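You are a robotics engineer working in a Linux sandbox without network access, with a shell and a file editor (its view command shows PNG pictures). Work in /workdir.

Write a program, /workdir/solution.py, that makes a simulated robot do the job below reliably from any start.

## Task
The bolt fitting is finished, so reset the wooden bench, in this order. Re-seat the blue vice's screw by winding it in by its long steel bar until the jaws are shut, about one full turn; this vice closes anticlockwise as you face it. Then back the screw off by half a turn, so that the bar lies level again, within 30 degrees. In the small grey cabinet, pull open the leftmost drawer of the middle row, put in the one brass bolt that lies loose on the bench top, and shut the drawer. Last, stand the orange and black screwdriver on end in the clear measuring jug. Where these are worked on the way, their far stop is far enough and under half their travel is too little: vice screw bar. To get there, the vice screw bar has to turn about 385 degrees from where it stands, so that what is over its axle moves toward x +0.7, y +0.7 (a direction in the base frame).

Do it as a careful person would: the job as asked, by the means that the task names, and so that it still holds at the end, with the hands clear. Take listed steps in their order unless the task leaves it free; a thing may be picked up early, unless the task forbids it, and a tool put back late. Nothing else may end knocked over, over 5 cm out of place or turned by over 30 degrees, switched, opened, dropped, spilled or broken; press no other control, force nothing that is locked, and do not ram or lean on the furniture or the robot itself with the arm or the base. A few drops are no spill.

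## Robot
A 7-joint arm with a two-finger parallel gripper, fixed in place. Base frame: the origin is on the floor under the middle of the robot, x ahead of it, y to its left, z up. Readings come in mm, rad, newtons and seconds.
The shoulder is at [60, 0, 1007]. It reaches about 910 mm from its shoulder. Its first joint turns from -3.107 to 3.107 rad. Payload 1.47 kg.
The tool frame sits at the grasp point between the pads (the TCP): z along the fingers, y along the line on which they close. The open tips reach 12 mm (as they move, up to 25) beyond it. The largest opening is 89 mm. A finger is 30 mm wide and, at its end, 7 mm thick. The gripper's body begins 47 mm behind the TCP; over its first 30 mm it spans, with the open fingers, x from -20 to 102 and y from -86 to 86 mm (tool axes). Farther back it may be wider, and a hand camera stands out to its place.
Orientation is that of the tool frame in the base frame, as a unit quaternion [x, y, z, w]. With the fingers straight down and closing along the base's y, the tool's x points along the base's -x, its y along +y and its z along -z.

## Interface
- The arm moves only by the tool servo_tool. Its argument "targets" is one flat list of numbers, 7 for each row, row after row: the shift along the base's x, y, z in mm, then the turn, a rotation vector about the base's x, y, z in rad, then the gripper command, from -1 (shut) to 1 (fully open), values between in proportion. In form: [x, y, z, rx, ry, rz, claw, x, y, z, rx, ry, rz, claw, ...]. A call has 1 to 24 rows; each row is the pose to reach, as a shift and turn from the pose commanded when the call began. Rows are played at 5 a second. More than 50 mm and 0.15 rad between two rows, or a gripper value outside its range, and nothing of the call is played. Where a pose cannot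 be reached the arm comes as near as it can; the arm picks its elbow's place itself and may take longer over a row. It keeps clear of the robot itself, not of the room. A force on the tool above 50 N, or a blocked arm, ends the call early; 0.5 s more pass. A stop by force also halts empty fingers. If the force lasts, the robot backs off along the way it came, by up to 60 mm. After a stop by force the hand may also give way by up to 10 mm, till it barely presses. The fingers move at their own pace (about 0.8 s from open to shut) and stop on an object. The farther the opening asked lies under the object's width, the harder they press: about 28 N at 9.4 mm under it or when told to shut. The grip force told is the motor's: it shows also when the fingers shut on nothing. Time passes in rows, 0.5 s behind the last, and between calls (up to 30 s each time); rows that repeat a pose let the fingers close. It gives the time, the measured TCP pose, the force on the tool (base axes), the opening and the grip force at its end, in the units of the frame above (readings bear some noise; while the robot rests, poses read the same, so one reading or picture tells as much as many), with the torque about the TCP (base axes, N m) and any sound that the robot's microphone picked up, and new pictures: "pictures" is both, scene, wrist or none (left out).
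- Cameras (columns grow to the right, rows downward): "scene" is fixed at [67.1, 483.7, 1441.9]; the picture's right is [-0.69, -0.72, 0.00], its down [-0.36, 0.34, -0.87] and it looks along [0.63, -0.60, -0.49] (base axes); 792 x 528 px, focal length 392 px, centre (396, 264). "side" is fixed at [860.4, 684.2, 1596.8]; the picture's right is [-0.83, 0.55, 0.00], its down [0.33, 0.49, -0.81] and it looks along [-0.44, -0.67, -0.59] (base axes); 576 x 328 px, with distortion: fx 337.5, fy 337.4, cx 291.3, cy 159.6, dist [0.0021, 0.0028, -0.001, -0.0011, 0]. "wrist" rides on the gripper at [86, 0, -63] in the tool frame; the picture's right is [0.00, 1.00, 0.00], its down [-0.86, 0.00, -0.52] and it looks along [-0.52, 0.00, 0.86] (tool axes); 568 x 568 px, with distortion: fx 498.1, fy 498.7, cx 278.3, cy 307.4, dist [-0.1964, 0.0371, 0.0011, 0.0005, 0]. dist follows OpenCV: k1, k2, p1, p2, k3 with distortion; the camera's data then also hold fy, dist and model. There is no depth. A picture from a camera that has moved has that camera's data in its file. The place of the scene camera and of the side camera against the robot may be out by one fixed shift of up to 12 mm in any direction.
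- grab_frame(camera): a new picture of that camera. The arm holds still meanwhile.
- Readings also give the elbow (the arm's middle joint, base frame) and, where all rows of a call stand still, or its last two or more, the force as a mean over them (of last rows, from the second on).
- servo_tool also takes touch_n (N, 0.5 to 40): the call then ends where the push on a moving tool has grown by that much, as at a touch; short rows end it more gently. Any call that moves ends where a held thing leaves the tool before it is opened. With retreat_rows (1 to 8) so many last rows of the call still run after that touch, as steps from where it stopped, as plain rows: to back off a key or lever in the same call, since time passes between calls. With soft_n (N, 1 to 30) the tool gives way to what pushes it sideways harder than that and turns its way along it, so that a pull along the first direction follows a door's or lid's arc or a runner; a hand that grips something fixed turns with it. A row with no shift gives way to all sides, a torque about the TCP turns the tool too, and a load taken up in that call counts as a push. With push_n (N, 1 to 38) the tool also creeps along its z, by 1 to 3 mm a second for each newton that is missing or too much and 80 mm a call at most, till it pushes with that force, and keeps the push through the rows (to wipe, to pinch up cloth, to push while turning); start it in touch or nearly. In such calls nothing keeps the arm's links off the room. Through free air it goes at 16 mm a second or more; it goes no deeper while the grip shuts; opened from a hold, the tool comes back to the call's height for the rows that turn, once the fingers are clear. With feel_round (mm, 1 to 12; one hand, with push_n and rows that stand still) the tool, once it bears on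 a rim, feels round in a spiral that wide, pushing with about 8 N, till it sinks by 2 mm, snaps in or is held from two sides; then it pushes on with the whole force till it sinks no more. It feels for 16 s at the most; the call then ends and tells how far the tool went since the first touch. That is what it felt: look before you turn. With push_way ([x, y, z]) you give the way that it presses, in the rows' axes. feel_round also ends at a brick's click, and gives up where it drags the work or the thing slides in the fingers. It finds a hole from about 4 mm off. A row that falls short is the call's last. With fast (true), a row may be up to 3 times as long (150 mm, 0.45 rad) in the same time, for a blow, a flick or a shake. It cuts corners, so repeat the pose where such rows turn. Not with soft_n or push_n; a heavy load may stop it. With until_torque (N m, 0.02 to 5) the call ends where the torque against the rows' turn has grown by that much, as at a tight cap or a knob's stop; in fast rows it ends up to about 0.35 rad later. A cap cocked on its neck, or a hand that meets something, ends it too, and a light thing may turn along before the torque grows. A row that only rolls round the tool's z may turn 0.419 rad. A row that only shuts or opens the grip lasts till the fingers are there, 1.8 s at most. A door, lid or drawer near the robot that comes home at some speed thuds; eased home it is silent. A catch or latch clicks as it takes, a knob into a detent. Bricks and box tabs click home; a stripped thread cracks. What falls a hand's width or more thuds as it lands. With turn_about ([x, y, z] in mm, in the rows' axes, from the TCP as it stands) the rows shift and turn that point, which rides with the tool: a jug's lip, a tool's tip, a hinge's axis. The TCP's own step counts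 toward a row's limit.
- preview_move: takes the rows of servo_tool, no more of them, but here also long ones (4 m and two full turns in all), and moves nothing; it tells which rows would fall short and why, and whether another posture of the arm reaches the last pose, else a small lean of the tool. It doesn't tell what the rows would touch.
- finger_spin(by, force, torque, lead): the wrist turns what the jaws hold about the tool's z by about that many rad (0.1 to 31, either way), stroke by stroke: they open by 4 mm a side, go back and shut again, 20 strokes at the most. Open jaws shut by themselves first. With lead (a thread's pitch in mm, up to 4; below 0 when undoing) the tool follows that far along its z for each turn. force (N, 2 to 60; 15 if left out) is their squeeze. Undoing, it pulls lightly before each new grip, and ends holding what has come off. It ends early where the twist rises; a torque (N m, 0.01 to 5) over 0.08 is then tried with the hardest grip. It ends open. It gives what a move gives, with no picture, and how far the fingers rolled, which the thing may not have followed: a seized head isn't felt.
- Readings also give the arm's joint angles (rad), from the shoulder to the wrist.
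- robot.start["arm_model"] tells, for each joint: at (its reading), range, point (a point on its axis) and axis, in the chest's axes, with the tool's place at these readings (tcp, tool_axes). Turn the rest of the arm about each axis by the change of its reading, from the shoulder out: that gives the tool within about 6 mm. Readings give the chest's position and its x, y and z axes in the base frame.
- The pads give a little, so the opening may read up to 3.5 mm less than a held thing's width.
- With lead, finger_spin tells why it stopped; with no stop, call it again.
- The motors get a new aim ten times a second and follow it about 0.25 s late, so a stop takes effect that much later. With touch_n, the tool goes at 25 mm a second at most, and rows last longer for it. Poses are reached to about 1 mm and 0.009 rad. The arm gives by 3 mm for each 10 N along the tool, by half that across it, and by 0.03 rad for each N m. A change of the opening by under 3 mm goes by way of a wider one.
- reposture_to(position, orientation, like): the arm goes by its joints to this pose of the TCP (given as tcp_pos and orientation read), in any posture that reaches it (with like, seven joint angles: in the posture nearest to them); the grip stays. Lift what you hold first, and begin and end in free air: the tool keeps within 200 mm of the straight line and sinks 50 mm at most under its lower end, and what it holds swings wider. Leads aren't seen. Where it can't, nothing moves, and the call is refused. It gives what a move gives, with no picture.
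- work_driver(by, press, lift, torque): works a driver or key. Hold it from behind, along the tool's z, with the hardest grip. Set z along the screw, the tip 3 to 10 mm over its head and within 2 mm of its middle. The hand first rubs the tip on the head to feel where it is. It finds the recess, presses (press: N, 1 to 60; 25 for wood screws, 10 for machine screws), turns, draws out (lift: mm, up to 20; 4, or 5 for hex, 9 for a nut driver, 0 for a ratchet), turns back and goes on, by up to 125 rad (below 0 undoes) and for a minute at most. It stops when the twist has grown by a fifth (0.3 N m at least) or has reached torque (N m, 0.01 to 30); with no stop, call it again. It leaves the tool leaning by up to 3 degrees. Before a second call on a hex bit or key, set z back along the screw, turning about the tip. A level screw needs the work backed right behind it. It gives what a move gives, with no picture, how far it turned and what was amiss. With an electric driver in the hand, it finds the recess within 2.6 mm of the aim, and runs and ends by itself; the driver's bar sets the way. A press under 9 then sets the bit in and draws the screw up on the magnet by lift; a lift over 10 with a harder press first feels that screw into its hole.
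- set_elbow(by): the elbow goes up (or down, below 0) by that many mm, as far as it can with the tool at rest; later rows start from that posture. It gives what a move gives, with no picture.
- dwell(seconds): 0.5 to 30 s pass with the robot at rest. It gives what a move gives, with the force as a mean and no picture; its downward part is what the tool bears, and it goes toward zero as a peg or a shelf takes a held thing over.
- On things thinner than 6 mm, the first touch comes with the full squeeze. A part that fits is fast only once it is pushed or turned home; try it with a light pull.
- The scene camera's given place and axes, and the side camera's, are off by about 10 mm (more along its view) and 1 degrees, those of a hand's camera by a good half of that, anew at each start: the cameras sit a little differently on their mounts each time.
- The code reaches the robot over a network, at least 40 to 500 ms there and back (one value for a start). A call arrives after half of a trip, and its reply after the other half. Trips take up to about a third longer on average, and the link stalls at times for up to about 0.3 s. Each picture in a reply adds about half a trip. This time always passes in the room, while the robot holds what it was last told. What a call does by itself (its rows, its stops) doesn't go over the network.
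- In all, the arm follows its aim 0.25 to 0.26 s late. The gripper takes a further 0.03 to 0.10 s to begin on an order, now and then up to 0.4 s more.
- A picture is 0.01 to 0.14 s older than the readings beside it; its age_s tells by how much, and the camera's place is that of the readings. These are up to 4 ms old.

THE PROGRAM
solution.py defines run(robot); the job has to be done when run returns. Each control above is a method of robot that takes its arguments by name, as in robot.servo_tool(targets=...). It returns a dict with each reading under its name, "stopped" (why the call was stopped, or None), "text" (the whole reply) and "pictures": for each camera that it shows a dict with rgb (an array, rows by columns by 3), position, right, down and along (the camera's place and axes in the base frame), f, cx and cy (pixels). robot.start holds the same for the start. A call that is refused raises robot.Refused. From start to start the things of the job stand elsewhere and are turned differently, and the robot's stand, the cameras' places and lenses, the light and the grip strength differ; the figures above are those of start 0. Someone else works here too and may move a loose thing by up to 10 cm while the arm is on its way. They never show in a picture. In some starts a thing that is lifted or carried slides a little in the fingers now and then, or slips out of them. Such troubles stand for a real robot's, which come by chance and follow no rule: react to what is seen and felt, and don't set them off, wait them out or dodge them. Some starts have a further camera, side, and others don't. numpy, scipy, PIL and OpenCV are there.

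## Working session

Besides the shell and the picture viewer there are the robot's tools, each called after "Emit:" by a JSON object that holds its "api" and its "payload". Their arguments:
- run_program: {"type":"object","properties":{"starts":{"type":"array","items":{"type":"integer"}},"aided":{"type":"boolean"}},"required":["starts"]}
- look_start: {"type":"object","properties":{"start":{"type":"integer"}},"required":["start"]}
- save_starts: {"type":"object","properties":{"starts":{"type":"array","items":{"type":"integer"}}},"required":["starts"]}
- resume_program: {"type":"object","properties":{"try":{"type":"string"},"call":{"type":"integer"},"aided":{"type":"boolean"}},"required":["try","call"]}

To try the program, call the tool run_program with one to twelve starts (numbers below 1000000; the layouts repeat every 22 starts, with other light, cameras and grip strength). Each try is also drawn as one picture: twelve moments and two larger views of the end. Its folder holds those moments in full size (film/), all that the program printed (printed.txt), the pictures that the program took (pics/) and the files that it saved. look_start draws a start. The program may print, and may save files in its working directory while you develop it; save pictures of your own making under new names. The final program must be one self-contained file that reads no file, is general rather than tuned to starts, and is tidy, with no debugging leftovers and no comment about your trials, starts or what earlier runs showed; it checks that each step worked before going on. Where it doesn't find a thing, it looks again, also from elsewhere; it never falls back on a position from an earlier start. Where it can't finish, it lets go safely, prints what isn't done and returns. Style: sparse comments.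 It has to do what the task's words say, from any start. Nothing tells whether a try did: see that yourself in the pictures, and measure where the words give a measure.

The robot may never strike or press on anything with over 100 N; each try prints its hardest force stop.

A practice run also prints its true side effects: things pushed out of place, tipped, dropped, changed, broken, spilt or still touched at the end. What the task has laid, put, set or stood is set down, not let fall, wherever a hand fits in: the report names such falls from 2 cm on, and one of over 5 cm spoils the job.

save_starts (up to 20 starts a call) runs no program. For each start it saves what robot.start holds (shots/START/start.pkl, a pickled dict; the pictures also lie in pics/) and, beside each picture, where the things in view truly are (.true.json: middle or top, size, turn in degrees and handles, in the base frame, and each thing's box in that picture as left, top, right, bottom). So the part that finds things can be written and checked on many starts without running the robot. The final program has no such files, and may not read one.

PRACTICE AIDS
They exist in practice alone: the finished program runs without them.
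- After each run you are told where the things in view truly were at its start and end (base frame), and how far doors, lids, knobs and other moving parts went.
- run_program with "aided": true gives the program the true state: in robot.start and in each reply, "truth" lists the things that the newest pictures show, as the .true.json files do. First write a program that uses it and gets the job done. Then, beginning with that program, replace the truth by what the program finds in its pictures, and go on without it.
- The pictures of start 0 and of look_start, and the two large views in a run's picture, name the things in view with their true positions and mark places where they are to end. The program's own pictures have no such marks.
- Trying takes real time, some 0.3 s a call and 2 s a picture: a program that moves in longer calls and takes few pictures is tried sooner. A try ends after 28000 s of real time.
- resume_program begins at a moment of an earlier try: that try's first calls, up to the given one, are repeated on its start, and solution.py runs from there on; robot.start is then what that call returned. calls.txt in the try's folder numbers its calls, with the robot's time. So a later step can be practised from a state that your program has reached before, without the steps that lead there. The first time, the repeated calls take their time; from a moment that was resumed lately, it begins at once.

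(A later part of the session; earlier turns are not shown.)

```bash
cd /workdir && cat src/a_head.py src/b_motion.py
```

```text
"""Resets the wooden bench: vice screw, brass bolt into its drawer, screwdriver into the jug."""
from contextlib import suppress
from copy import copy
from itertools import combinations, product

import cv2
import numpy as np
from scipy.optimize import least_squares, minimize
from scipy.sparse.csgraph import dijkstra
from scipy.spatial import cKDTree
from scipy.spatial.transform import Rotation

UP = np.array([0.0, 0.0, 1.0])
FINE_CIRCLE = np.array([(np.cos(a), np.sin(a), 0.0) for a in np.radians(np.arange(0, 360, 3))])
CIRCLE = FINE_CIRCLE[::5]


class Trouble(Exception):
    """A step can't be done or didn't work."""


class Blocked(Trouble):
    """The arm has no clear way there."""


class Missing(Trouble):
    """A loose thing shows nowhere on the bench."""


class Slipped(Trouble):
    """What the fingers held has left them."""


def unit(v):
    v = np.asarray(v, float)
    return v / np.linalg.norm(v, axis=-1, keepdims=True)


def heading(angle):
    return np.array([np.cos(angle), np.sin(angle), 0.0])


def bearing(v):
    return np.arctan2(v[1], v[0])


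def wrap(angle, period=2 * np.pi):
    return (angle + period / 2) % period - period / 2


def turn(axis, degrees):
    return Rotation.from_rotvec(unit(axis) * np.radians(degrees)).as_matrix()


def axes_from(z, x):
    z = unit(z)
    x = unit(x - z * (x @ z))
    return np.column_stack([x, np.cross(z, x), z])


def between(start, end, step, swing):
    """Evenly spaced poses after start, up to and including end."""
    (p0, r0), (p1, r1) = start, end
    w = Rotation.from_matrix(r1 @ r0.T).as_rotvec()
    n = int(max(1, np.ceil(np.linalg.norm(p1 - p0) / step), np.ceil(np.linalg.norm(w) / swing)))
    return [(p0 + (p1 - p0) * k / n, Rotation.from_rotvec(w * k / n).as_matrix() @ r0) for k in range(1, n + 1)]


class Place:
    """An upright frame: x into the thing as one faces it, y to the left, z up."""

    def __init__(self, origin, yaw):
        self.origin, self.yaw = np.asarray(origin, float), float(yaw)
        self.x, self.y = heading(yaw), heading(yaw + np.pi / 2)
        self.axes = np.column_stack([self.x, self.y, UP])

    def at(self, *local):
        return self.origin + np.asarray(local[0] if len(local) == 1 else local, float) @ self.axes.T

    def local(self, points):
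        return (points - self.origin) @ self.axes


# ---------------------------------------------------------------- room model

class Box:
    def __init__(self, place, low, high):
        self.place = place
        self.middle, self.half = (np.add(low, high)) / 2, np.subtract(high, low) / 2

    def distance(self, points):
        d = np.abs(self.place.local(points) - self.middle) - self.half
        return np.linalg.norm(np.maximum(d, 0), axis=-1) + np.minimum(d.max(axis=-1), 0)


class Cloud:
    def __init__(self, points, radius):
        self.tree, self.radius = cKDTree(points), radius

    def distance(self, points):
        return np.minimum(self.tree.query(points, distance_upper_bound=170)[0], 170) - self.radius


class Cone:
    """An upright tapered vessel, solid or as its wall alone."""

    def __init__(self, foot, low_radius, high_radius, height, hollow=False):
        self.foot, self.hollow = foot, hollow
        self.start, self.side = np.array([low_radius, 0.0]), np.array([high_radius - low_radius, height])

    def distance(self, points):
        d = points - self.foot
        flat = np.stack([np.hypot(d[..., 0], d[..., 1]), d[..., 2]], -1) - self.start
        share = np.clip(flat @ self.side / (self.side @ self.side), 0, 1)
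        off = flat - share[..., None] * self.side
        wall = np.linalg.norm(off, axis=-1)
        if self.hollow:
            return wall
        return np.where(off[..., 0] < 0, np.maximum(flat[..., 1] - self.side[1], -wall), wall)


class Beyond:
    """All that is farther from an upright axis than reach and lower than height."""

    def __init__(self, axis, reach, height):
        self.axis, self.reach, self.height = axis, reach, height

    def distance(self, points):
        return np.maximum(self.reach - np.linalg.norm((points - self.axis)[..., :2], axis=-1), points[..., 2] - self.height)


class Room:
    """Named obstacles. Fingers and held things may come down to the bench, the rest stays over its clutter."""

    def __init__(self):
        self.things = {}
        self.bench = None

    def clearance(self, centres, radii, low_ok, without=(), extra=(), clutter=30.0):
        gap = np.full(centres.shape[:-1], 200.0)
        for thing in [t for name, t in self.things.items() if name not in without] + list(extra):
            gap = np.minimum(gap, thing.distance(centres) - radii)
        if self.bench is not None:
            lowered = centres - UP * np.where(low_ok, -12.0, clutter)[:, None]
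            gap = np.minimum(gap, self.bench.distance(lowered) - radii)
        return gap.min(axis=-1)


# ---------------------------------------------------------------- the robot's shape and kinematics

MAX_OPENING = 89.0
MAST = np.array([-100.0, 170.0])
CAMERA_AT = np.array([86.0, 0.0, -63.0])
CAMERA_AXES = axes_from([-0.5167, 0.0, 0.8562], np.array([0.0, 1.0, 0.0]))


def tip_reach(opening):
    """How far the fingertips reach beyond the TCP."""
    return np.sqrt(55.0 ** 2 - (opening / 2 - 8.2) ** 2) - 30.0


def fingers(opening):
    """Each finger as spheres in the tool frame: x, y, z, radius."""
    h, tip = opening / 2, tip_reach(opening)
    rows = [(0, 24 + 0.9 * h, -39 - 0.3 * h, 12), (0, h + 8, tip - 50, 12)]
    for x in (-10, 10):
        rows += [(x, h + 4, tip - 5, 5), (x * 0.8, h + 7, tip - 18, 7), (x * 0.8, h + 7, tip - 34, 7)]
    return [np.array(rows) * [1, side, 1, 1] for side in (-1, 1)]


def hand_spheres(opening, load=()):
    """The hand and its load as spheres; a fifth number tells whether the sphere may come down to the bench."""
    rows = [(0, 0, -170, 45, 0), (0, 0, -210, 45, 0), (0, 0, -247, 55, 0), (0, 0, -77, 30, 0),
            (92, 0, -73, 21, 0), (65, 0, -100, 9, 0), (-38, 0, -95, 18, 0), (-38, 0, -120, 18, 0)]
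    for s in (-1, 1):
        rows += [(0, s * 24, -77, 30, 0), (0, s * 18, -110, 36, 0), (0, s * 16, -140, 37, 0),
                 (0, s * (41 + 0.39 * opening), -48 - 0.225 * opening, 12, 0)]
    return np.array(rows + [(*row, 1) for part in (*fingers(opening), load) for row in part], float)


def hand_clearance(room, pos, rot, hand, **options):
    centres = pos[..., None, :] + np.einsum("...ij,kj->...ki", rot, hand[:, :3])
    return room.clearance(centres, hand[:, 3], hand[:, 4] > 0, **options)


class Kinematics:
    """Forward and inverse kinematics for many postures at once."""

    def __init__(self, start):
        model = start["arm_model"]
        origin, axes = np.array(start["chest position"], float), np.array(start["chest axes"], float).T
        self.zero, self.limits = np.array(model["at"]), np.array(model["range"])
        self.points = np.array(model["point"]) @ axes.T + origin
        self.axes = unit(np.array(model["axis"]) @ axes.T)
        self.tcp, self.tool = axes @ model["tcp"] + origin, axes @ np.array(model["tool_axes"]).T
        self.skew = np.cross(self.axes[:, None, :], np.eye(3)).transpose(0, 2, 1)
        self.shoulder = self.points[1]
        self.low, self.high = self.limits[:, 0] + 0.1, self.limits[:, 1] - 0.1
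        self.low[3], self.high[3] = 0.42, 2.95

    def forward(self, q):
        rot, shift = np.tile(np.eye(3), (len(q), 1, 1)), np.zeros((len(q), 3))
        points, axes = np.empty((len(q), 7, 3)), np.empty((len(q), 7, 3))
        for i, (k, d) in enumerate(zip(self.skew, (q - self.zero).T[..., None, None])):
            points[:, i], axes[:, i] = rot @ self.points[i] + shift, rot @ self.axes[i]
            rot = rot @ (np.eye(3) + np.sin(d) * k + (1 - np.cos(d)) * (k @ k))
            shift = points[:, i] - rot @ self.points[i]
        return rot @ self.tcp + shift, rot @ self.tool, points, axes

    def solve(self, pos, rot, q, steps, swivel=None):
        """Damped least squares; with swivel, the spare freedom goes to that third joint angle and off the limits."""
        for step in range(steps + 1):
            p, r, points, axes = self.forward(q)
            error = np.hstack([(pos - p) / 300, Rotation.from_matrix(rot @ r.transpose(0, 2, 1)).as_rotvec()])
            if step == steps:
                return q, 300 * np.linalg.norm(error, axis=1)
            jac = np.concatenate([np.cross(axes, p[:, None] - points) / 300, axes], axis=2)
            inverse = jac @ np.linalg.inv(jac.transpose(0, 2, 1) @ jac + 1e-3 * np.eye(6))
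            wish = np.zeros_like(q)
            if swivel is not None and step < steps - 6:
                wish = 0.8 * (np.maximum(self.low + 0.5 - q, 0) - np.maximum(q - self.high + 0.5, 0))
                wish[:, 2] += 0.3 * (swivel - q[:, 2])
            change = wish + np.einsum("nij,nj->ni", inverse, error - np.einsum("nij,ni->nj", jac, wish))
            change *= np.minimum(1, 0.5 / (np.abs(change).max(axis=1, keepdims=True) + 1e-9))
            q = np.clip(q + change, self.low, self.high)

    def strain(self, q):
        near = np.maximum(self.low + 0.4 - q, 0) + np.maximum(q - self.high + 0.4, 0)
        leaning_back = np.maximum(-0.5 - q[:, 1], 0)
        return 12 * (near ** 2).sum(axis=1) + 0.25 * q[:, 2] ** 2 + 0.08 * q[:, 4] ** 2 + 3 * leaning_back ** 2

    def clearance(self, q, room, hand, **options):
        """Least gap of hand and arm to the room, and to the robot's own column, upper arm and mast."""
        pos, rot, p, a = self.forward(q)
        links = [(p[:, 4] + s * a[:, 5], 55) for s in (-40, 40)] + [(p[:, 4] - s * a[:, 4], 58) for s in (90, 180, 270)]
        links += [(p[:, 3] + s * a[:, 3], 62) for s in (-45, 45)] + [(p[:, 2], 65)]
        centres = np.concatenate([pos[:, None] + np.einsum("nij,kj->nki", rot, hand[:, :3]),
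                                  np.stack([c for c, _ in links], 1)], 1)
        radii = np.r_[hand[:, 3], [r for _, r in links]]
        gap = room.clearance(centres, radii, np.r_[hand[:, 4] > 0, np.zeros(len(links), bool)], **options)
        mast = np.linalg.norm(centres[..., :2] - MAST, axis=-1) - 30 - np.clip(centres[..., 2] - 1380, 0, 100)
        gap = np.minimum(gap, (mast - radii).min(axis=1))
        outer = len(hand) + 2
        for end in (p[:, 2], np.broadcast_to(self.shoulder - UP * 300, pos.shape)):
            d, span = centres[:, :outer] - self.shoulder, (end - self.shoulder)[:, None]
            share = np.clip((d * span).sum(-1) / (span * span).sum(-1), 0, 1)
            off = np.linalg.norm(d - share[..., None] * span, axis=-1)
            gap = np.minimum(gap, (off - 85 - radii[:outer]).min(axis=1))
        return gap


# ---------------------------------------------------------------- moving

class Option:
    """One way to do something: a run of tool poses, how much it is disliked, and notes for its user."""

    def __init__(self, poses, cost, hand, **notes):
        self.poses, self.cost, self.hand = poses, cost, hand
        self.__dict__.update(notes)


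class Arm:
    POSTURES = [(swivel, q5, q6, q7) for q7 in (-1.8, 1.8) for swivel, q5, q6 in (
        (0, 0, 1.3), (0, 0, -0.6), (0, 1.5, 1.2), (0, -1.5, 1.2), (0.8, 0, 1.0), (-0.8, 0, 1.0))]
    STRIDE = np.array([0.65, 0.5, 0.5, 0.5, 0.55, 0.42, 0.8])

    def __init__(self, robot, room):
        self.robot, self.room = robot, room
        self.kin = Kinematics(robot.start)
        self.random = np.random.default_rng(0)
        self.opening = min(float(robot.start["width"]), MAX_OPENING)
        self.load, self.held = (), None
        self.take(robot.start)

    def take(self, reply, aim=None):
        self.reply, self.stopped = reply, reply["stopped"]
        self.pos, self.rot = np.array(reply["tcp_pos"], float), Rotation.from_quat(reply["orientation"]).as_matrix()
        self.q, self.width = np.array(reply["joint angles"], float), float(reply["width"])
        self.force = np.array(reply["ft_force"], float)
        self.arrived = aim is not None and not self.stopped and np.linalg.norm(aim[0] - self.pos) < 5 \
            and Rotation.from_matrix(aim[1] @ self.rot.T).magnitude() < 0.05
        self.aim = aim if self.arrived else (self.pos, self.rot)
        if self.held:
            width = float(self.robot.dwell(seconds=0.8)["width"]) if self.stopped else self.width
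            if width < 0.5 * self.held:
                self.load, self.held, self.width = (), None, width
                raise Slipped("what the fingers held has slipped out")

    @property
    def hand(self):
        return hand_spheres(max(self.width, 0.0), self.load)

    @property
    def tip(self):
        return self.pos + self.rot[:, 2] * tip_reach(self.width)

    def follow(self, poses, **options):
        """Plays the poses as rows; tells whether the last one was reached."""
        claw = float(np.clip(2 * self.opening / MAX_OPENING - 1, -1, 1))
        for first in range(0, len(poses), 24):
            part, (p0, r0) = poses[first:first + 24], self.aim
            rows = [[*(p - p0), *Rotation.from_matrix(r @ r0.T).as_rotvec(), claw] for p, r in part]
            self.take(self.robot.servo_tool(targets=[float(v) for row in rows for v in row], **options), part[-1])
            if self.stopped:
                break
        return self.arrived

    def line(self, pos, rot=None, step=35.0, swing=0.12, **options):
        end = (np.asarray(pos, float), self.aim[1] if rot is None else rot)
        return self.follow(between(self.aim, end, step, swing), **options)

    def shift(self, by, **options):
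        return self.line(self.aim[0] + by, **options)

    def grip(self, opening):
        self.opening, self.held = opening, None
        self.follow([self.aim])

    def seize(self, least, most, opening=0.0):
        """Shuts the fingers; tells whether they hold something of such a width."""
        self.grip(opening)
        self.held = self.width if least < self.width < most else None
        return self.held is not None

    def carry(self, centres, radii):
        self.load = np.column_stack([(centres - self.pos) @ self.rot, radii])

    def choose(self, options, margin=6.0, seeds=POSTURES, batch=24, most=144, **room_options):
        """The cheapest options that the arm can follow without touching anything, with a posture for each."""
        kept = []
        for option in options:
            path = option.poses[:1]
            for pose in option.poses[1:]:
                path += between(path[-1], pose, 45.0, 0.3)
            option.path = np.array([p for p, _ in path]), np.array([r for _, r in path])
            option.gap = hand_clearance(self.room, *option.path, option.hand, **room_options).min()
            if option.gap >= margin:
                option.total = option.cost + 0.06 * max(0.0, 25 - option.gap)
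                kept.append(option)
        kept = sorted(kept, key=lambda o: o.total)[:most]
        found = []
        for first in range(0, len(kept), batch):
            if found and kept[first].total + 0.4 > found[0].total:
                break
            found = sorted(found + self.postures(kept[first:first + batch], seeds, room_options), key=lambda o: o.total)
        return found

    def postures(self, options, seeds, room_options):
        kin, count = self.kin, max(len(o.path[0]) for o in options)
        owner = np.repeat(np.arange(len(options)), len(seeds) + 1)
        index = [np.minimum(np.arange(count), len(o.path[0]) - 1) for o in options]
        pos, rot = (np.array([o.path[part][i] for o, i in zip(options, index)])[owner] for part in (0, 1))
        q = []
        for option in options:
            facing = bearing(option.path[0][0] - 150 * option.path[1][0][:, 2] - kin.shoulder)
            q += [self.q] + [(facing - s, 0.2, s, 1.5, q5, q6, q7) for s, q5, q6, q7 in seeds]
        q = np.clip(np.array(q, float), kin.low, kin.high)
        q, miss = kin.solve(pos[:, 0], rot[:, 0], q, 36, swivel=q[:, 2].copy())
        first, strain, alive = q.copy(), kin.strain(q), miss < 2
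        trail = [first]
        for k in range(1, count):
            if alive.any():
                q[alive], miss[alive] = kin.solve(pos[alive, k], rot[alive, k], q[alive], 4)
            alive &= (miss < 2) & (np.abs(q - trail[-1]).max(axis=1) < 0.9)
            strain = np.maximum(strain, kin.strain(q))
            trail.append(q.copy())
        trail, found = np.array(trail), []
        cost = strain + 0.07 * np.abs(first - self.q).sum(axis=1)
        for n, option in enumerate(options):
            for i in sorted(np.flatnonzero(alive & (owner == n)), key=cost.__getitem__):
                gap = kin.clearance(trail[:len(option.path[0]), i], self.room, option.hand, **room_options).min()
                if gap >= min(option.gap, 15) - 3:
                    option.q, option.total = first[i], option.total + cost[i]
                    found.append(option)
                    break
        return found

    def route(self, goal):
        """A clear run of postures to goal, from ever larger random roadmaps; a load keeps over the bench if it can."""
        kin, room, hand, ends = self.kin, self.room, self.hand, np.array([self.q, goal])
        tight = kin.clearance(ends, room, hand) - 3

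        def spare(q):
            flat = q.reshape(-1, 7)
            needed = np.minimum(22, (tight + 50 * np.linalg.norm(flat[:, None] - ends, axis=-1)).min(axis=1))
            gap = kin.clearance(flat, room, hand) - needed
            if len(self.load) and count < 300:
                place = room.bench.place.local(kin.forward(np.vstack([ends, flat]))[0])
                gap = np.minimum(gap, place[2:, 0] - min(40, place[:2, 0].min() - 15))
                gap = np.minimum(gap, place[:2, 2].max() + 110 - place[2:, 2])
            return gap.reshape(q.shape[:-1])

        for count, spread in ((0, 0.0), (90, 0.4), (200, 0.6), (320, 0.8)):
            blend = np.clip(self.random.uniform(-0.2, 1.2, (count, 1)), 0, 1)
            scatter = spread * self.random.uniform(0.3, 1, (count, 1)) * self.random.normal(size=(count, 7))
            nodes = np.vstack([ends, np.clip(self.q + blend * (goal - self.q) + scatter, kin.low, kin.high)])
            gaps = np.maximum(spare(nodes), np.r_[1, 1, np.full(count, -1)])
            nodes, toll = nodes[gaps > 0], 0.2 + 0.015 * np.maximum(30 - gaps[gaps > 0], 0)
            cost = np.linalg.norm(nodes[:, None] - nodes, axis=-1) + toll + toll[:, None]
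            for end in (0, 1):
                blocked = (spare(np.linspace(nodes[end], nodes, 8)[1:]) < 0).any(axis=0)
                cost[end, blocked] = cost[blocked, end] = np.inf
            for _ in range(80):
                onward, path = dijkstra(cost, indices=1, return_predecessors=True)[1], [0]
                if onward[0] < 0:
                    break
                while path[-1] != 1:
                    path.append(onward[path[-1]])
                bad = [(a, b) for a, b in zip(path, path[1:]) if spare(joint_line(nodes[a], nodes[b])).min() < 0]
                if not bad:
                    return nodes[path]
                for a, b in bad:
                    cost[a, b] = cost[b, a] = np.inf
        return None

    def hop(self, q, pose=None, splits=2):
        """One short move by the joints, in halves if it is refused; tells whether the arm ends in that posture."""
        pos, rot = pose or (part[0] for part in self.kin.forward(q[None])[:2])
        try:
            reply = self.robot.reposture_to(position=[float(v) for v in pos], like=[float(v) for v in q],
                                            orientation=[float(v) for v in Rotation.from_matrix(rot).as_quat()])
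        except self.robot.Refused:
            note("refused")
            return splits > 0 and self.hop((self.q + q) / 2, None, splits - 1) and self.hop(q, pose, splits - 1)
        self.take(reply, (pos, rot))
        if self.stopped:
            raise Trouble("the arm was stopped on its way: " + self.stopped)
        return np.abs(self.q - q).max() < 0.45

    def travel(self, option):
        """Goes through free air to the option's first pose; only in short hops does the arm keep to the planned route."""
        for _ in range(4):
            route = self.route(option.q)
            if route is None:
                break
            stops = [q for start, end in zip(route, route[1:])
                     for q in np.linspace(start, end, int(np.abs((end - start) / self.STRIDE).max()) + 2)[1:]]
            if all(self.hop(q) for q in stops[:-1]) and self.hop(option.q, option.poses[0]):
                return True
            note("replanning")
        return False

    def reach(self, options, what, margin=6.0, **room_options):
        """Goes to the start of the best of these options and returns it."""
        for option in self.choose(options, margin, **room_options)[:4]:
            if self.travel(option):
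                return option
        raise Blocked("no clear way to " + what)


def joint_line(start, end):
    sweep = np.abs(end - start) @ [700, 700, 500, 550, 250, 300, 150]
    return np.linspace(start, end, int(sweep / 60) + 3)


def camera_pose(eye, target, roll=0.0):
    """The tool pose that aims the hand camera; roll 0 has the camera on the side away from the robot."""
    along = unit(target - eye)
    outward = unit(target * [1, 1, 0])
    down = turn(along, roll) @ unit(np.cross(along, np.cross(-UP - outward, along)))
    rot = np.column_stack([np.cross(down, along), down, along]) @ CAMERA_AXES.T
    return eye - rot @ CAMERA_AT, rot
```

Emit:
{"api": "run_program", "payload": {"starts": [108,109,111,116,118,124]}}

```text
start 108: the program ran to its end; ended at 305 s after 181 calls; force stops 0; side effects: none; picture: runs/033_start108/film.png
truly, at the start (base frame, mm): vice screw bar middle [161.0, 690.0, 886.0], turned to 385.0 degrees (shut 0.0, open 200.0); middle left small parts cabinet drawer middle [683.0, 316.0, 977.0], slid to 0.0 (shut 0.0, open 125.0); brass bolt middle [374.0, 470.0, 844.0], turned 0.0 degrees; middle left small parts cabinet drawer inside top [684.0, 316.0, 949.0], turned -90.0 degrees; cross screwdriver middle [342.0, 329.0, 855.0], turned 46.0 degrees; measuring jug middle [515.0, 510.0, 912.0], turned 0.0 degrees
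truly, at the end (base frame, mm): vice screw bar middle [165.0, 690.0, 886.0], turned to 180.7 degrees (shut 0.0, open 200.0); middle left small parts cabinet drawer middle [683.0, 316.0, 977.0], slid to -0.0 (shut 0.0, open 125.0); brass bolt middle [647.0, 317.0, 953.0], turned 1.0 degrees; cross screwdriver middle [457.0, 508.0, 944.0], turned -1.0 degrees; measuring jug middle [515.0, 510.0, 912.0], turned 0.0 degrees; top second small parts cabinet drawer middle [683.0, 219.0, 1074.0], slid to 0.0 (shut 0.0, open 125.0); top left small parts cabinet drawer middle [683.0, 316.0, 1074.0], slid to 0.0 (shut 0.0, open 125.0); top third small parts cabinet drawer middle [683.0, 122.0, 1074.0], slid to 0.0 (shut 0.0, open 125.0); middle second small parts cabinet drawer middle [683.0, 219.0, 977.0], slid to 0.0 (shut 0.0, open 125.0); brass bolt middle [679.0, 327.0, 953.0], turned -2.0 degrees; blank brass plaque middle [478.0, 70.0, 841.0], turned 8.0 degrees; middle third small parts cabinet drawer middle [683.0, 122.0, 977.0], slid to 0.0 (shut 0.0, open 125.0); top right small parts cabinet drawer middle [683.0, 25.0, 1074.0], slid to 0.0 (shut 0.0, open 125.0); bottom second small parts cabinet drawer middle [683.0, 219.0, 880.0], slid to 0.0 (shut 0.0, open 125.0); bottom left small parts cabinet drawer middle [683.0, 316.0, 880.0], slid to 0.0 (shut 0.0, open 125.0); middle right small parts cabinet drawer middle [683.0, 25.0, 977.0], slid to 0.0 (shut 0.0, open 125.0)
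truly, parts that move: vice screw bar turns from 0 (shut) to 200 (open) degrees: 385 at the start, -0 to 385 on the way, 180.7 at the end; middle left small parts cabinet drawer slides from 0 (shut) to 125 (open) mm: 0 at the start, 0 to 120.3 on the way, -0 at the end; top second small parts cabinet drawer slides from 0 (shut) to 125 (open) mm: 0 at the start, 0 to 0 on the way, 0 at the end; top left small parts cabinet drawer slides from 0 (shut) to 125 (open) mm: 0 at the start, 0 to 0 on the way, 0 at the end; top third small parts cabinet drawer slides from 0 (shut) to 125 (open) mm: 0 at the start, 0 to 0 on the way, 0 at the end; top right small parts cabinet drawer slides from 0 (shut) to 125 (open) mm: 0 at the start, 0 to 0 on the way, 0 at the end; middle second small parts cabinet drawer slides from 0 (shut) to 125 (open) mm: 0 at the start, 0 to 0 on the way, 0 at the end; middle right small parts cabinet drawer slides from 0 (shut) to 125 (open) mm: 0 at the start, 0 to 0 on the way, 0 at the end
Done: the bench is reset.

start 109: the program ran to its end; ended at 399 s after 199 calls; force stops 0; side effects: none; picture: runs/033_start109/film.png
truly, at the start (base frame, mm): vice screw bar middle [637.0, 268.0, 886.0], turned to 385.0 degrees (shut 0.0, open 200.0); middle left small parts cabinet drawer middle [742.0, -366.0, 977.0], slid to 0.0 (shut 0.0, open 125.0); brass bolt middle [632.0, -38.0, 844.0], turned -45.0 degrees; middle left small parts cabinet drawer inside top [742.0, -367.0, 949.0], turned -135.0 degrees; cross screwdriver middle [494.0, -310.0, 855.0], turned 153.0 degrees; measuring jug middle [760.0, -109.0, 912.0], turned -45.0 degrees
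truly, at the end (base frame, mm): vice screw bar middle [640.0, 265.0, 886.0], turned to 182.5 degrees (shut 0.0, open 200.0); middle left small parts cabinet drawer middle [742.0, -366.0, 977.0], slid to -0.0 (shut 0.0, open 125.0); brass bolt middle [721.0, -342.0, 953.0], turned -44.0 degrees; middle left small parts cabinet drawer inside top [742.0, -367.0, 949.0], turned -135.0 degrees; cross screwdriver middle [716.0, -69.0, 944.0], turned -40.0 degrees; measuring jug middle [760.0, -109.0, 912.0], turned -45.0 degrees; top left small parts cabinet drawer middle [742.0, -366.0, 1074.0], slid to 0.0 (shut 0.0, open 125.0); top second small parts cabinet drawer middle [673.0, -435.0, 1074.0], slid to 0.0 (shut 0.0, open 125.0); blank brass plaque middle [423.0, -395.0, 841.0], turned -37.0 degrees; middle second small parts cabinet drawer middle [673.0, -435.0, 977.0], slid to 0.0 (shut 0.0, open 125.0); top third small parts cabinet drawer middle [604.0, -503.0, 1074.0], slid to 0.0 (shut 0.0, open 125.0); brass bolt middle [747.0, -355.0, 953.0], turned -47.0 degrees; middle third small parts cabinet drawer middle [604.0, -503.0, 977.0], slid to 0.0 (shut 0.0, open 125.0); orange oilstone middle [253.0, -366.0, 859.0], turned -41.0 degrees; bottom left small parts cabinet drawer middle [742.0, -366.0, 880.0], slid to 0.0 (shut 0.0, open 125.0); bottom second small parts cabinet drawer middle [673.0, -435.0, 880.0], slid to 0.0 (shut 0.0, open 125.0)
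truly, parts that move: vice screw bar turns from 0 (shut) to 200 (open) degrees: 385 at the start, -0 to 385 on the way, 182.5 at the end; middle left small parts cabinet drawer slides from 0 (shut) to 125 (open) mm: 0 at the start, 0 to 121 on the way, -0 at the end; top third small parts cabinet drawer slides from 0 (shut) to 125 (open) mm: 0 at the start, 0 to 0 on the way, 0 at the end; top right small parts cabinet drawer slides from 0 (shut) to 125 (open) mm: 0 at the start, 0 to 0 on the way, 0 at the end; top second small parts cabinet drawer slides from 0 (shut) to 125 (open) mm: 0 at the start, 0 to 0 on the way, 0 at the end; top left small parts cabinet drawer slides from 0 (shut) to 125 (open) mm: 0 at the start, 0 to 0 on the way, 0 at the end; middle second small parts cabinet drawer slides from 0 (shut) to 125 (open) mm: 0 at the start, 0 to 0 on the way, 0 at the end; middle third small parts cabinet drawer slides from 0 (shut) to 125 (open) mm: 0 at the start, 0 to 0 on the way, 0 at the end
Done: the bench is reset.

start 111: the program ran to its end; ended at 486 s after 229 calls; force stops 0; side effects: none; picture: runs/033_start111/film.png
truly, at the start (base frame, mm): vice screw bar middle [311.0, 240.0, 886.0], turned to 385.0 degrees (shut 0.0, open 200.0); middle left small parts cabinet drawer middle [833.0, -135.0, 977.0], slid to 0.0 (shut 0.0, open 125.0); brass bolt middle [524.0, 20.0, 844.0], turned 0.0 degrees; cross screwdriver middle [441.0, -143.0, 855.0], turned -70.0 degrees; measuring jug middle [797.0, -7.0, 914.0], turned 179.0 degrees; vice jaw middle [386.0, 240.0, 910.0], slid to 6.4 (shut 0.0, open 80.0)
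truly, at the end (base frame, mm): vice screw bar middle [315.0, 240.0, 886.0], turned to 173.0 degrees (shut 0.0, open 200.0); middle left small parts cabinet drawer middle [833.0, -135.0, 977.0], slid to -0.0 (shut 0.0, open 125.0); brass bolt middle [799.0, -135.0, 953.0], turned 178.0 degrees; middle left small parts cabinet drawer inside top [835.0, -135.0, 949.0], turned -90.0 degrees; cross screwdriver middle [856.0, -7.0, 947.0], turned -179.0 degrees; measuring jug middle [798.0, -7.0, 914.0], turned 179.0 degrees; top left small parts cabinet drawer middle [833.0, -135.0, 1074.0], slid to 0.0 (shut 0.0, open 125.0); top second small parts cabinet drawer middle [833.0, -232.0, 1074.0], slid to 0.0 (shut 0.0, open 125.0); brass bolt middle [829.0, -123.0, 953.0], turned -2.0 degrees; brass bolt middle [829.0, -151.0, 953.0], turned -2.0 degrees; middle second small parts cabinet drawer middle [833.0, -232.0, 977.0], slid to 0.0 (shut 0.0, open 125.0); brass bolt middle [829.0, -220.0, 953.0], turned -2.0 degrees; top third small parts cabinet drawer middle [833.0, -329.0, 1074.0], slid to 0.0 (shut 0.0, open 125.0); bottom left small parts cabinet drawer middle [833.0, -135.0, 880.0], slid to 0.0 (shut 0.0, open 125.0); middle third small parts cabinet drawer middle [833.0, -329.0, 977.0], slid to 0.0 (shut 0.0, open 125.0); brass bolt middle [829.0, -317.0, 953.0], turned -2.0 degrees
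truly, parts that move: vice screw bar turns from 0 (shut) to 200 (open) degrees: 385 at the start, -0 to 385 on the way, 173 at the end; middle left small parts cabinet drawer slides from 0 (shut) to 125 (open) mm: 0 at the start, 0 to 120.5 on the way, -0 at the end; vice jaw slides from 0 (shut) to 80 (open) mm: 6.4 at the start, -0 to 6.4 on the way, 2.9 at the end; top left small parts cabinet drawer slides from 0 (shut) to 125 (open) mm: 0 at the start, 0 to 0 on the way, 0 at the end; top second small parts cabinet drawer slides from 0 (shut) to 125 (open) mm: 0 at the start, 0 to 0 on the way, 0 at the end; top third small parts cabinet drawer slides from 0 (shut) to 125 (open) mm: 0 at the start, 0 to 0 on the way, 0 at the end; middle second small parts cabinet drawer slides from 0 (shut) to 125 (open) mm: 0 at the start, 0 to 0 on the way, 0 at the end; middle third small parts cabinet drawer slides from 0 (shut) to 125 (open) mm: 0 at the start, 0 to 0 on the way, 0 at the end
Done: the bench is reset.

start 116: the program ran to its end; ended at 351 s after 203 calls; force stops 0; side effects: none; picture: runs/033_start116/film.png
truly, at the start (base frame, mm): vice screw bar middle [673.0, 303.0, 886.0], turned to 385.0 degrees (shut 0.0, open 200.0); middle left small parts cabinet drawer middle [777.0, -330.0, 977.0], slid to 0.0 (shut 0.0, open 125.0); brass bolt middle [668.0, -3.0, 844.0], turned -45.0 degrees; middle left small parts cabinet drawer inside top [778.0, -331.0, 949.0], turned -135.0 degrees; cross screwdriver middle [499.0, -103.0, 855.0], turned 102.0 degrees; measuring jug middle [744.0, 38.0, 912.0], turned -46.0 degrees; orange oilstone middle [289.0, -331.0, 859.0], turned -41.0 degrees; top third small parts cabinet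 drawer middle [640.0, -468.0, 1074.0], slid to 0.0 (shut 0.0, open 125.0)
truly, at the end (base frame, mm): vice screw bar middle [675.0, 301.0, 886.0], turned to 182.4 degrees (shut 0.0, open 200.0); middle left small parts cabinet drawer middle [777.0, -330.0, 977.0], slid to -0.0 (shut 0.0, open 125.0); brass bolt middle [754.0, -310.0, 953.0], turned 138.0 degrees; middle left small parts cabinet drawer inside top [778.0, -331.0, 949.0], turned -135.0 degrees; cross screwdriver middle [703.0, 77.0, 944.0], turned -45.0 degrees; measuring jug middle [744.0, 38.0, 912.0], turned -46.0 degrees; blank brass plaque middle [458.0, -359.0, 841.0], turned -37.0 degrees; top left small parts cabinet drawer middle [777.0, -330.0, 1074.0], slid to 0.0 (shut 0.0, open 125.0); top second small parts cabinet drawer middle [708.0, -399.0, 1074.0], slid to 0.0 (shut 0.0, open 125.0); orange oilstone middle [289.0, -331.0, 859.0], turned -41.0 degrees; middle second small parts cabinet drawer middle [708.0, -399.0, 977.0], slid to 0.0 (shut 0.0, open 125.0); top third small parts cabinet drawer middle [640.0, -468.0, 1074.0], slid to 0.0 (shut 0.0, open 125.0); middle third small parts cabinet drawer middle [640.0, -468.0, 977.0], slid to 0.0 (shut 0.0, open 125.0)
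truly, parts that move: vice screw bar turns from 0 (shut) to 200 (open) degrees: 385 at the start, -0 to 385 on the way, 182.4 at the end; middle left small parts cabinet drawer slides from 0 (shut) to 125 (open) mm: 0 at the start, 0 to 121.1 on the way, -0 at the end; top third small parts cabinet drawer slides from 0 (shut) to 125 (open) mm: 0 at the start, 0 to 0 on the way, 0 at the end; top right small parts cabinet drawer slides from 0 (shut) to 125 (open) mm: 0 at the start, 0 to 0 on the way, 0 at the end; calico polishing mop turns from 0 (shut) to 360 (open) degrees: 0 at the start, 0 to 0 on the way, 0 at the end; top second small parts cabinet drawer slides from 0 (shut) to 125 (open) mm: 0 at the start, 0 to 0 on the way, 0 at the end; top left small parts cabinet drawer slides from 0 (shut) to 125 (open) mm: 0 at the start, 0 to 0 on the way, 0 at the end; middle second small parts cabinet drawer slides from 0 (shut) to 125 (open) mm: 0 at the start, 0 to 0 on the way, 0 at the end
Done: the bench is reset.

start 118: the program ran to its end; ended at 370 s after 211 calls; force stops 0; side effects: none; picture: runs/033_start118/film.png
truly, at the start (base frame, mm): vice screw bar middle [567.0, 268.0, 886.0], turned to 385.0 degrees (shut 0.0, open 200.0); middle left small parts cabinet drawer middle [671.0, -366.0, 977.0], slid to 0.0 (shut 0.0, open 125.0); brass bolt middle [562.0, -38.0, 844.0], turned -45.0 degrees; cross screwdriver middle [506.0, -267.0, 855.0], turned 150.0 degrees; measuring jug middle [689.0, -109.0, 912.0], turned -45.0 degrees; vice jaw middle [619.0, 215.0, 910.0], slid to 6.4 (shut 0.0, open 80.0)
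truly, at the end (base frame, mm): vice screw bar middle [569.0, 266.0, 886.0], turned to 181.3 degrees (shut 0.0, open 200.0); middle left small parts cabinet drawer middle [671.0, -366.0, 977.0], slid to -0.0 (shut 0.0, open 125.0); brass bolt middle [648.0, -342.0, 953.0], turned -45.0 degrees; middle left small parts cabinet drawer inside top [672.0, -367.0, 949.0], turned -135.0 degrees; cross screwdriver middle [646.0, -70.0, 943.0], turned -39.0 degrees; measuring jug middle [689.0, -109.0, 912.0], turned -45.0 degrees; top second small parts cabinet drawer middle [602.0, -434.0, 1074.0], slid to 0.0 (shut 0.0, open 125.0); top left small parts cabinet drawer middle [671.0, -366.0, 1074.0], slid to 0.0 (shut 0.0, open 125.0); top third small parts cabinet drawer middle [534.0, -503.0, 1074.0], slid to 0.0 (shut 0.0, open 125.0); middle second small parts cabinet drawer middle [602.0, -434.0, 977.0], slid to 0.0 (shut 0.0, open 125.0); middle third small parts cabinet drawer middle [534.0, -503.0, 977.0], slid to 0.0 (shut 0.0, open 125.0); blank brass plaque middle [352.0, -394.0, 841.0], turned -37.0 degrees; top right small parts cabinet drawer middle [465.0, -572.0, 1074.0], slid to 0.0 (shut 0.0, open 125.0); bottom second small parts cabinet drawer middle [602.0, -434.0, 880.0], slid to 0.0 (shut 0.0, open 125.0); bottom left small parts cabinet drawer middle [671.0, -366.0, 880.0], slid to 0.0 (shut 0.0, open 125.0); middle right small parts cabinet drawer middle [465.0, -572.0, 977.0], slid to 0.0 (shut 0.0, open 125.0)
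truly, parts that move: vice screw bar turns from 0 (shut) to 200 (open) degrees: 385 at the start, -0 to 385 on the way, 181.3 at the end; middle left small parts cabinet drawer slides from 0 (shut) to 125 (open) mm: 0 at the start, 0 to 121.5 on the way, -0 at the end; vice jaw slides from 0 (shut) to 80 (open) mm: 6.4 at the start, -0 to 6.4 on the way, 3 at the end; top second small parts cabinet drawer slides from 0 (shut) to 125 (open) mm: 0 at the start, 0 to 0 on the way, 0 at the end; top left small parts cabinet drawer slides from 0 (shut) to 125 (open) mm: 0 at the start, 0 to 0 on the way, 0 at the end; top third small parts cabinet drawer slides from 0 (shut) to 125 (open) mm: 0 at the start, 0 to 0 on the way, 0 at the end; top right small parts cabinet drawer slides from 0 (shut) to 125 (open) mm: 0 at the start, 0 to 0 on the way, 0 at the end; calico polishing mop turns from 0 (shut) to 360 (open) degrees: 0 at the start, 0 to 0 on the way, 0 at the end
Done: the bench is reset.

start 124: the program ran to its end; ended at 362 s after 191 calls; force stops 0; side effects: none; picture: runs/033_start124/film.png
truly, at the start (base frame, mm): vice screw bar middle [567.0, 339.0, 886.0], turned to 385.0 degrees (shut 0.0, open 200.0); middle left small parts cabinet drawer middle [671.0, -295.0, 977.0], slid to 0.0 (shut 0.0, open 125.0); brass bolt middle [562.0, 33.0, 844.0], turned -45.0 degrees; middle left small parts cabinet drawer inside top [672.0, -296.0, 949.0], turned -135.0 degrees; cross screwdriver middle [613.0, -112.0, 855.0], turned 132.0 degrees; measuring jug middle [689.0, -38.0, 912.0], turned -45.0 degrees
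truly, at the end (base frame, mm): vice screw bar middle [569.0, 336.0, 886.0], turned to 182.1 degrees (shut 0.0, open 200.0); middle left small parts cabinet drawer middle [671.0, -295.0, 977.0], slid to -0.0 (shut 0.0, open 125.0); brass bolt middle [643.0, -269.0, 953.0], turned -48.0 degrees; middle left small parts cabinet drawer inside top [672.0, -296.0, 949.0], turned -135.0 degrees; cross screwdriver middle [647.0, 0.0, 943.0], turned -43.0 degrees; measuring jug middle [689.0, -38.0, 912.0], turned -45.0 degrees; top second small parts cabinet drawer middle [602.0, -364.0, 1074.0], slid to 0.0 (shut 0.0, open 125.0); top left small parts cabinet drawer middle [671.0, -295.0, 1074.0], slid to 0.0 (shut 0.0, open 125.0); top third small parts cabinet drawer middle [534.0, -432.0, 1074.0], slid to 0.0 (shut 0.0, open 125.0); middle second small parts cabinet drawer middle [602.0, -364.0, 977.0], slid to 0.0 (shut 0.0, open 125.0); middle third small parts cabinet drawer middle [534.0, -432.0, 977.0], slid to 0.0 (shut 0.0, open 125.0); top right small parts cabinet drawer middle [465.0, -501.0, 1074.0], slid to 0.0 (shut 0.0, open 125.0); blank brass plaque middle [352.0, -324.0, 841.0], turned -37.0 degrees; bottom second small parts cabinet drawer middle [602.0, -364.0, 880.0], slid to 0.0 (shut 0.0, open 125.0); bottom left small parts cabinet drawer middle [671.0, -295.0, 880.0], slid to 0.0 (shut 0.0, open 125.0); middle right small parts cabinet drawer middle [465.0, -501.0, 977.0], slid to 0.0 (shut 0.0, open 125.0)
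truly, parts that move: vice screw bar turns from 0 (shut) to 200 (open) degrees: 385 at the start, -0 to 385 on the way, 182.1 at the end; middle left small parts cabinet drawer slides from 0 (shut) to 125 (open) mm: 0 at the start, 0 to 119.2 on the way, -0 at the end; top left small parts cabinet drawer slides from 0 (shut) to 125 (open) mm: 0 at the start, 0 to 0 on the way, 0 at the end; top second small parts cabinet drawer slides from 0 (shut) to 125 (open) mm: 0 at the start, 0 to 0 on the way, 0 at the end; top third small parts cabinet drawer slides from 0 (shut) to 125 (open) mm: 0 at the start, 0 to 0 on the way, 0 at the end; top right small parts cabinet drawer slides from 0 (shut) to 125 (open) mm: 0 at the start, 0 to 0 on the way, 0 at the end; middle second small parts cabinet drawer slides from 0 (shut) to 125 (open) mm: 0 at the start, 0 to 0 on the way, 0 at the end; middle third small parts cabinet drawer slides from 0 (shut) to 125 (open) mm: 0 at the start, 0 to 0 on the way, 0 at the end
Done: the bench is reset.
```

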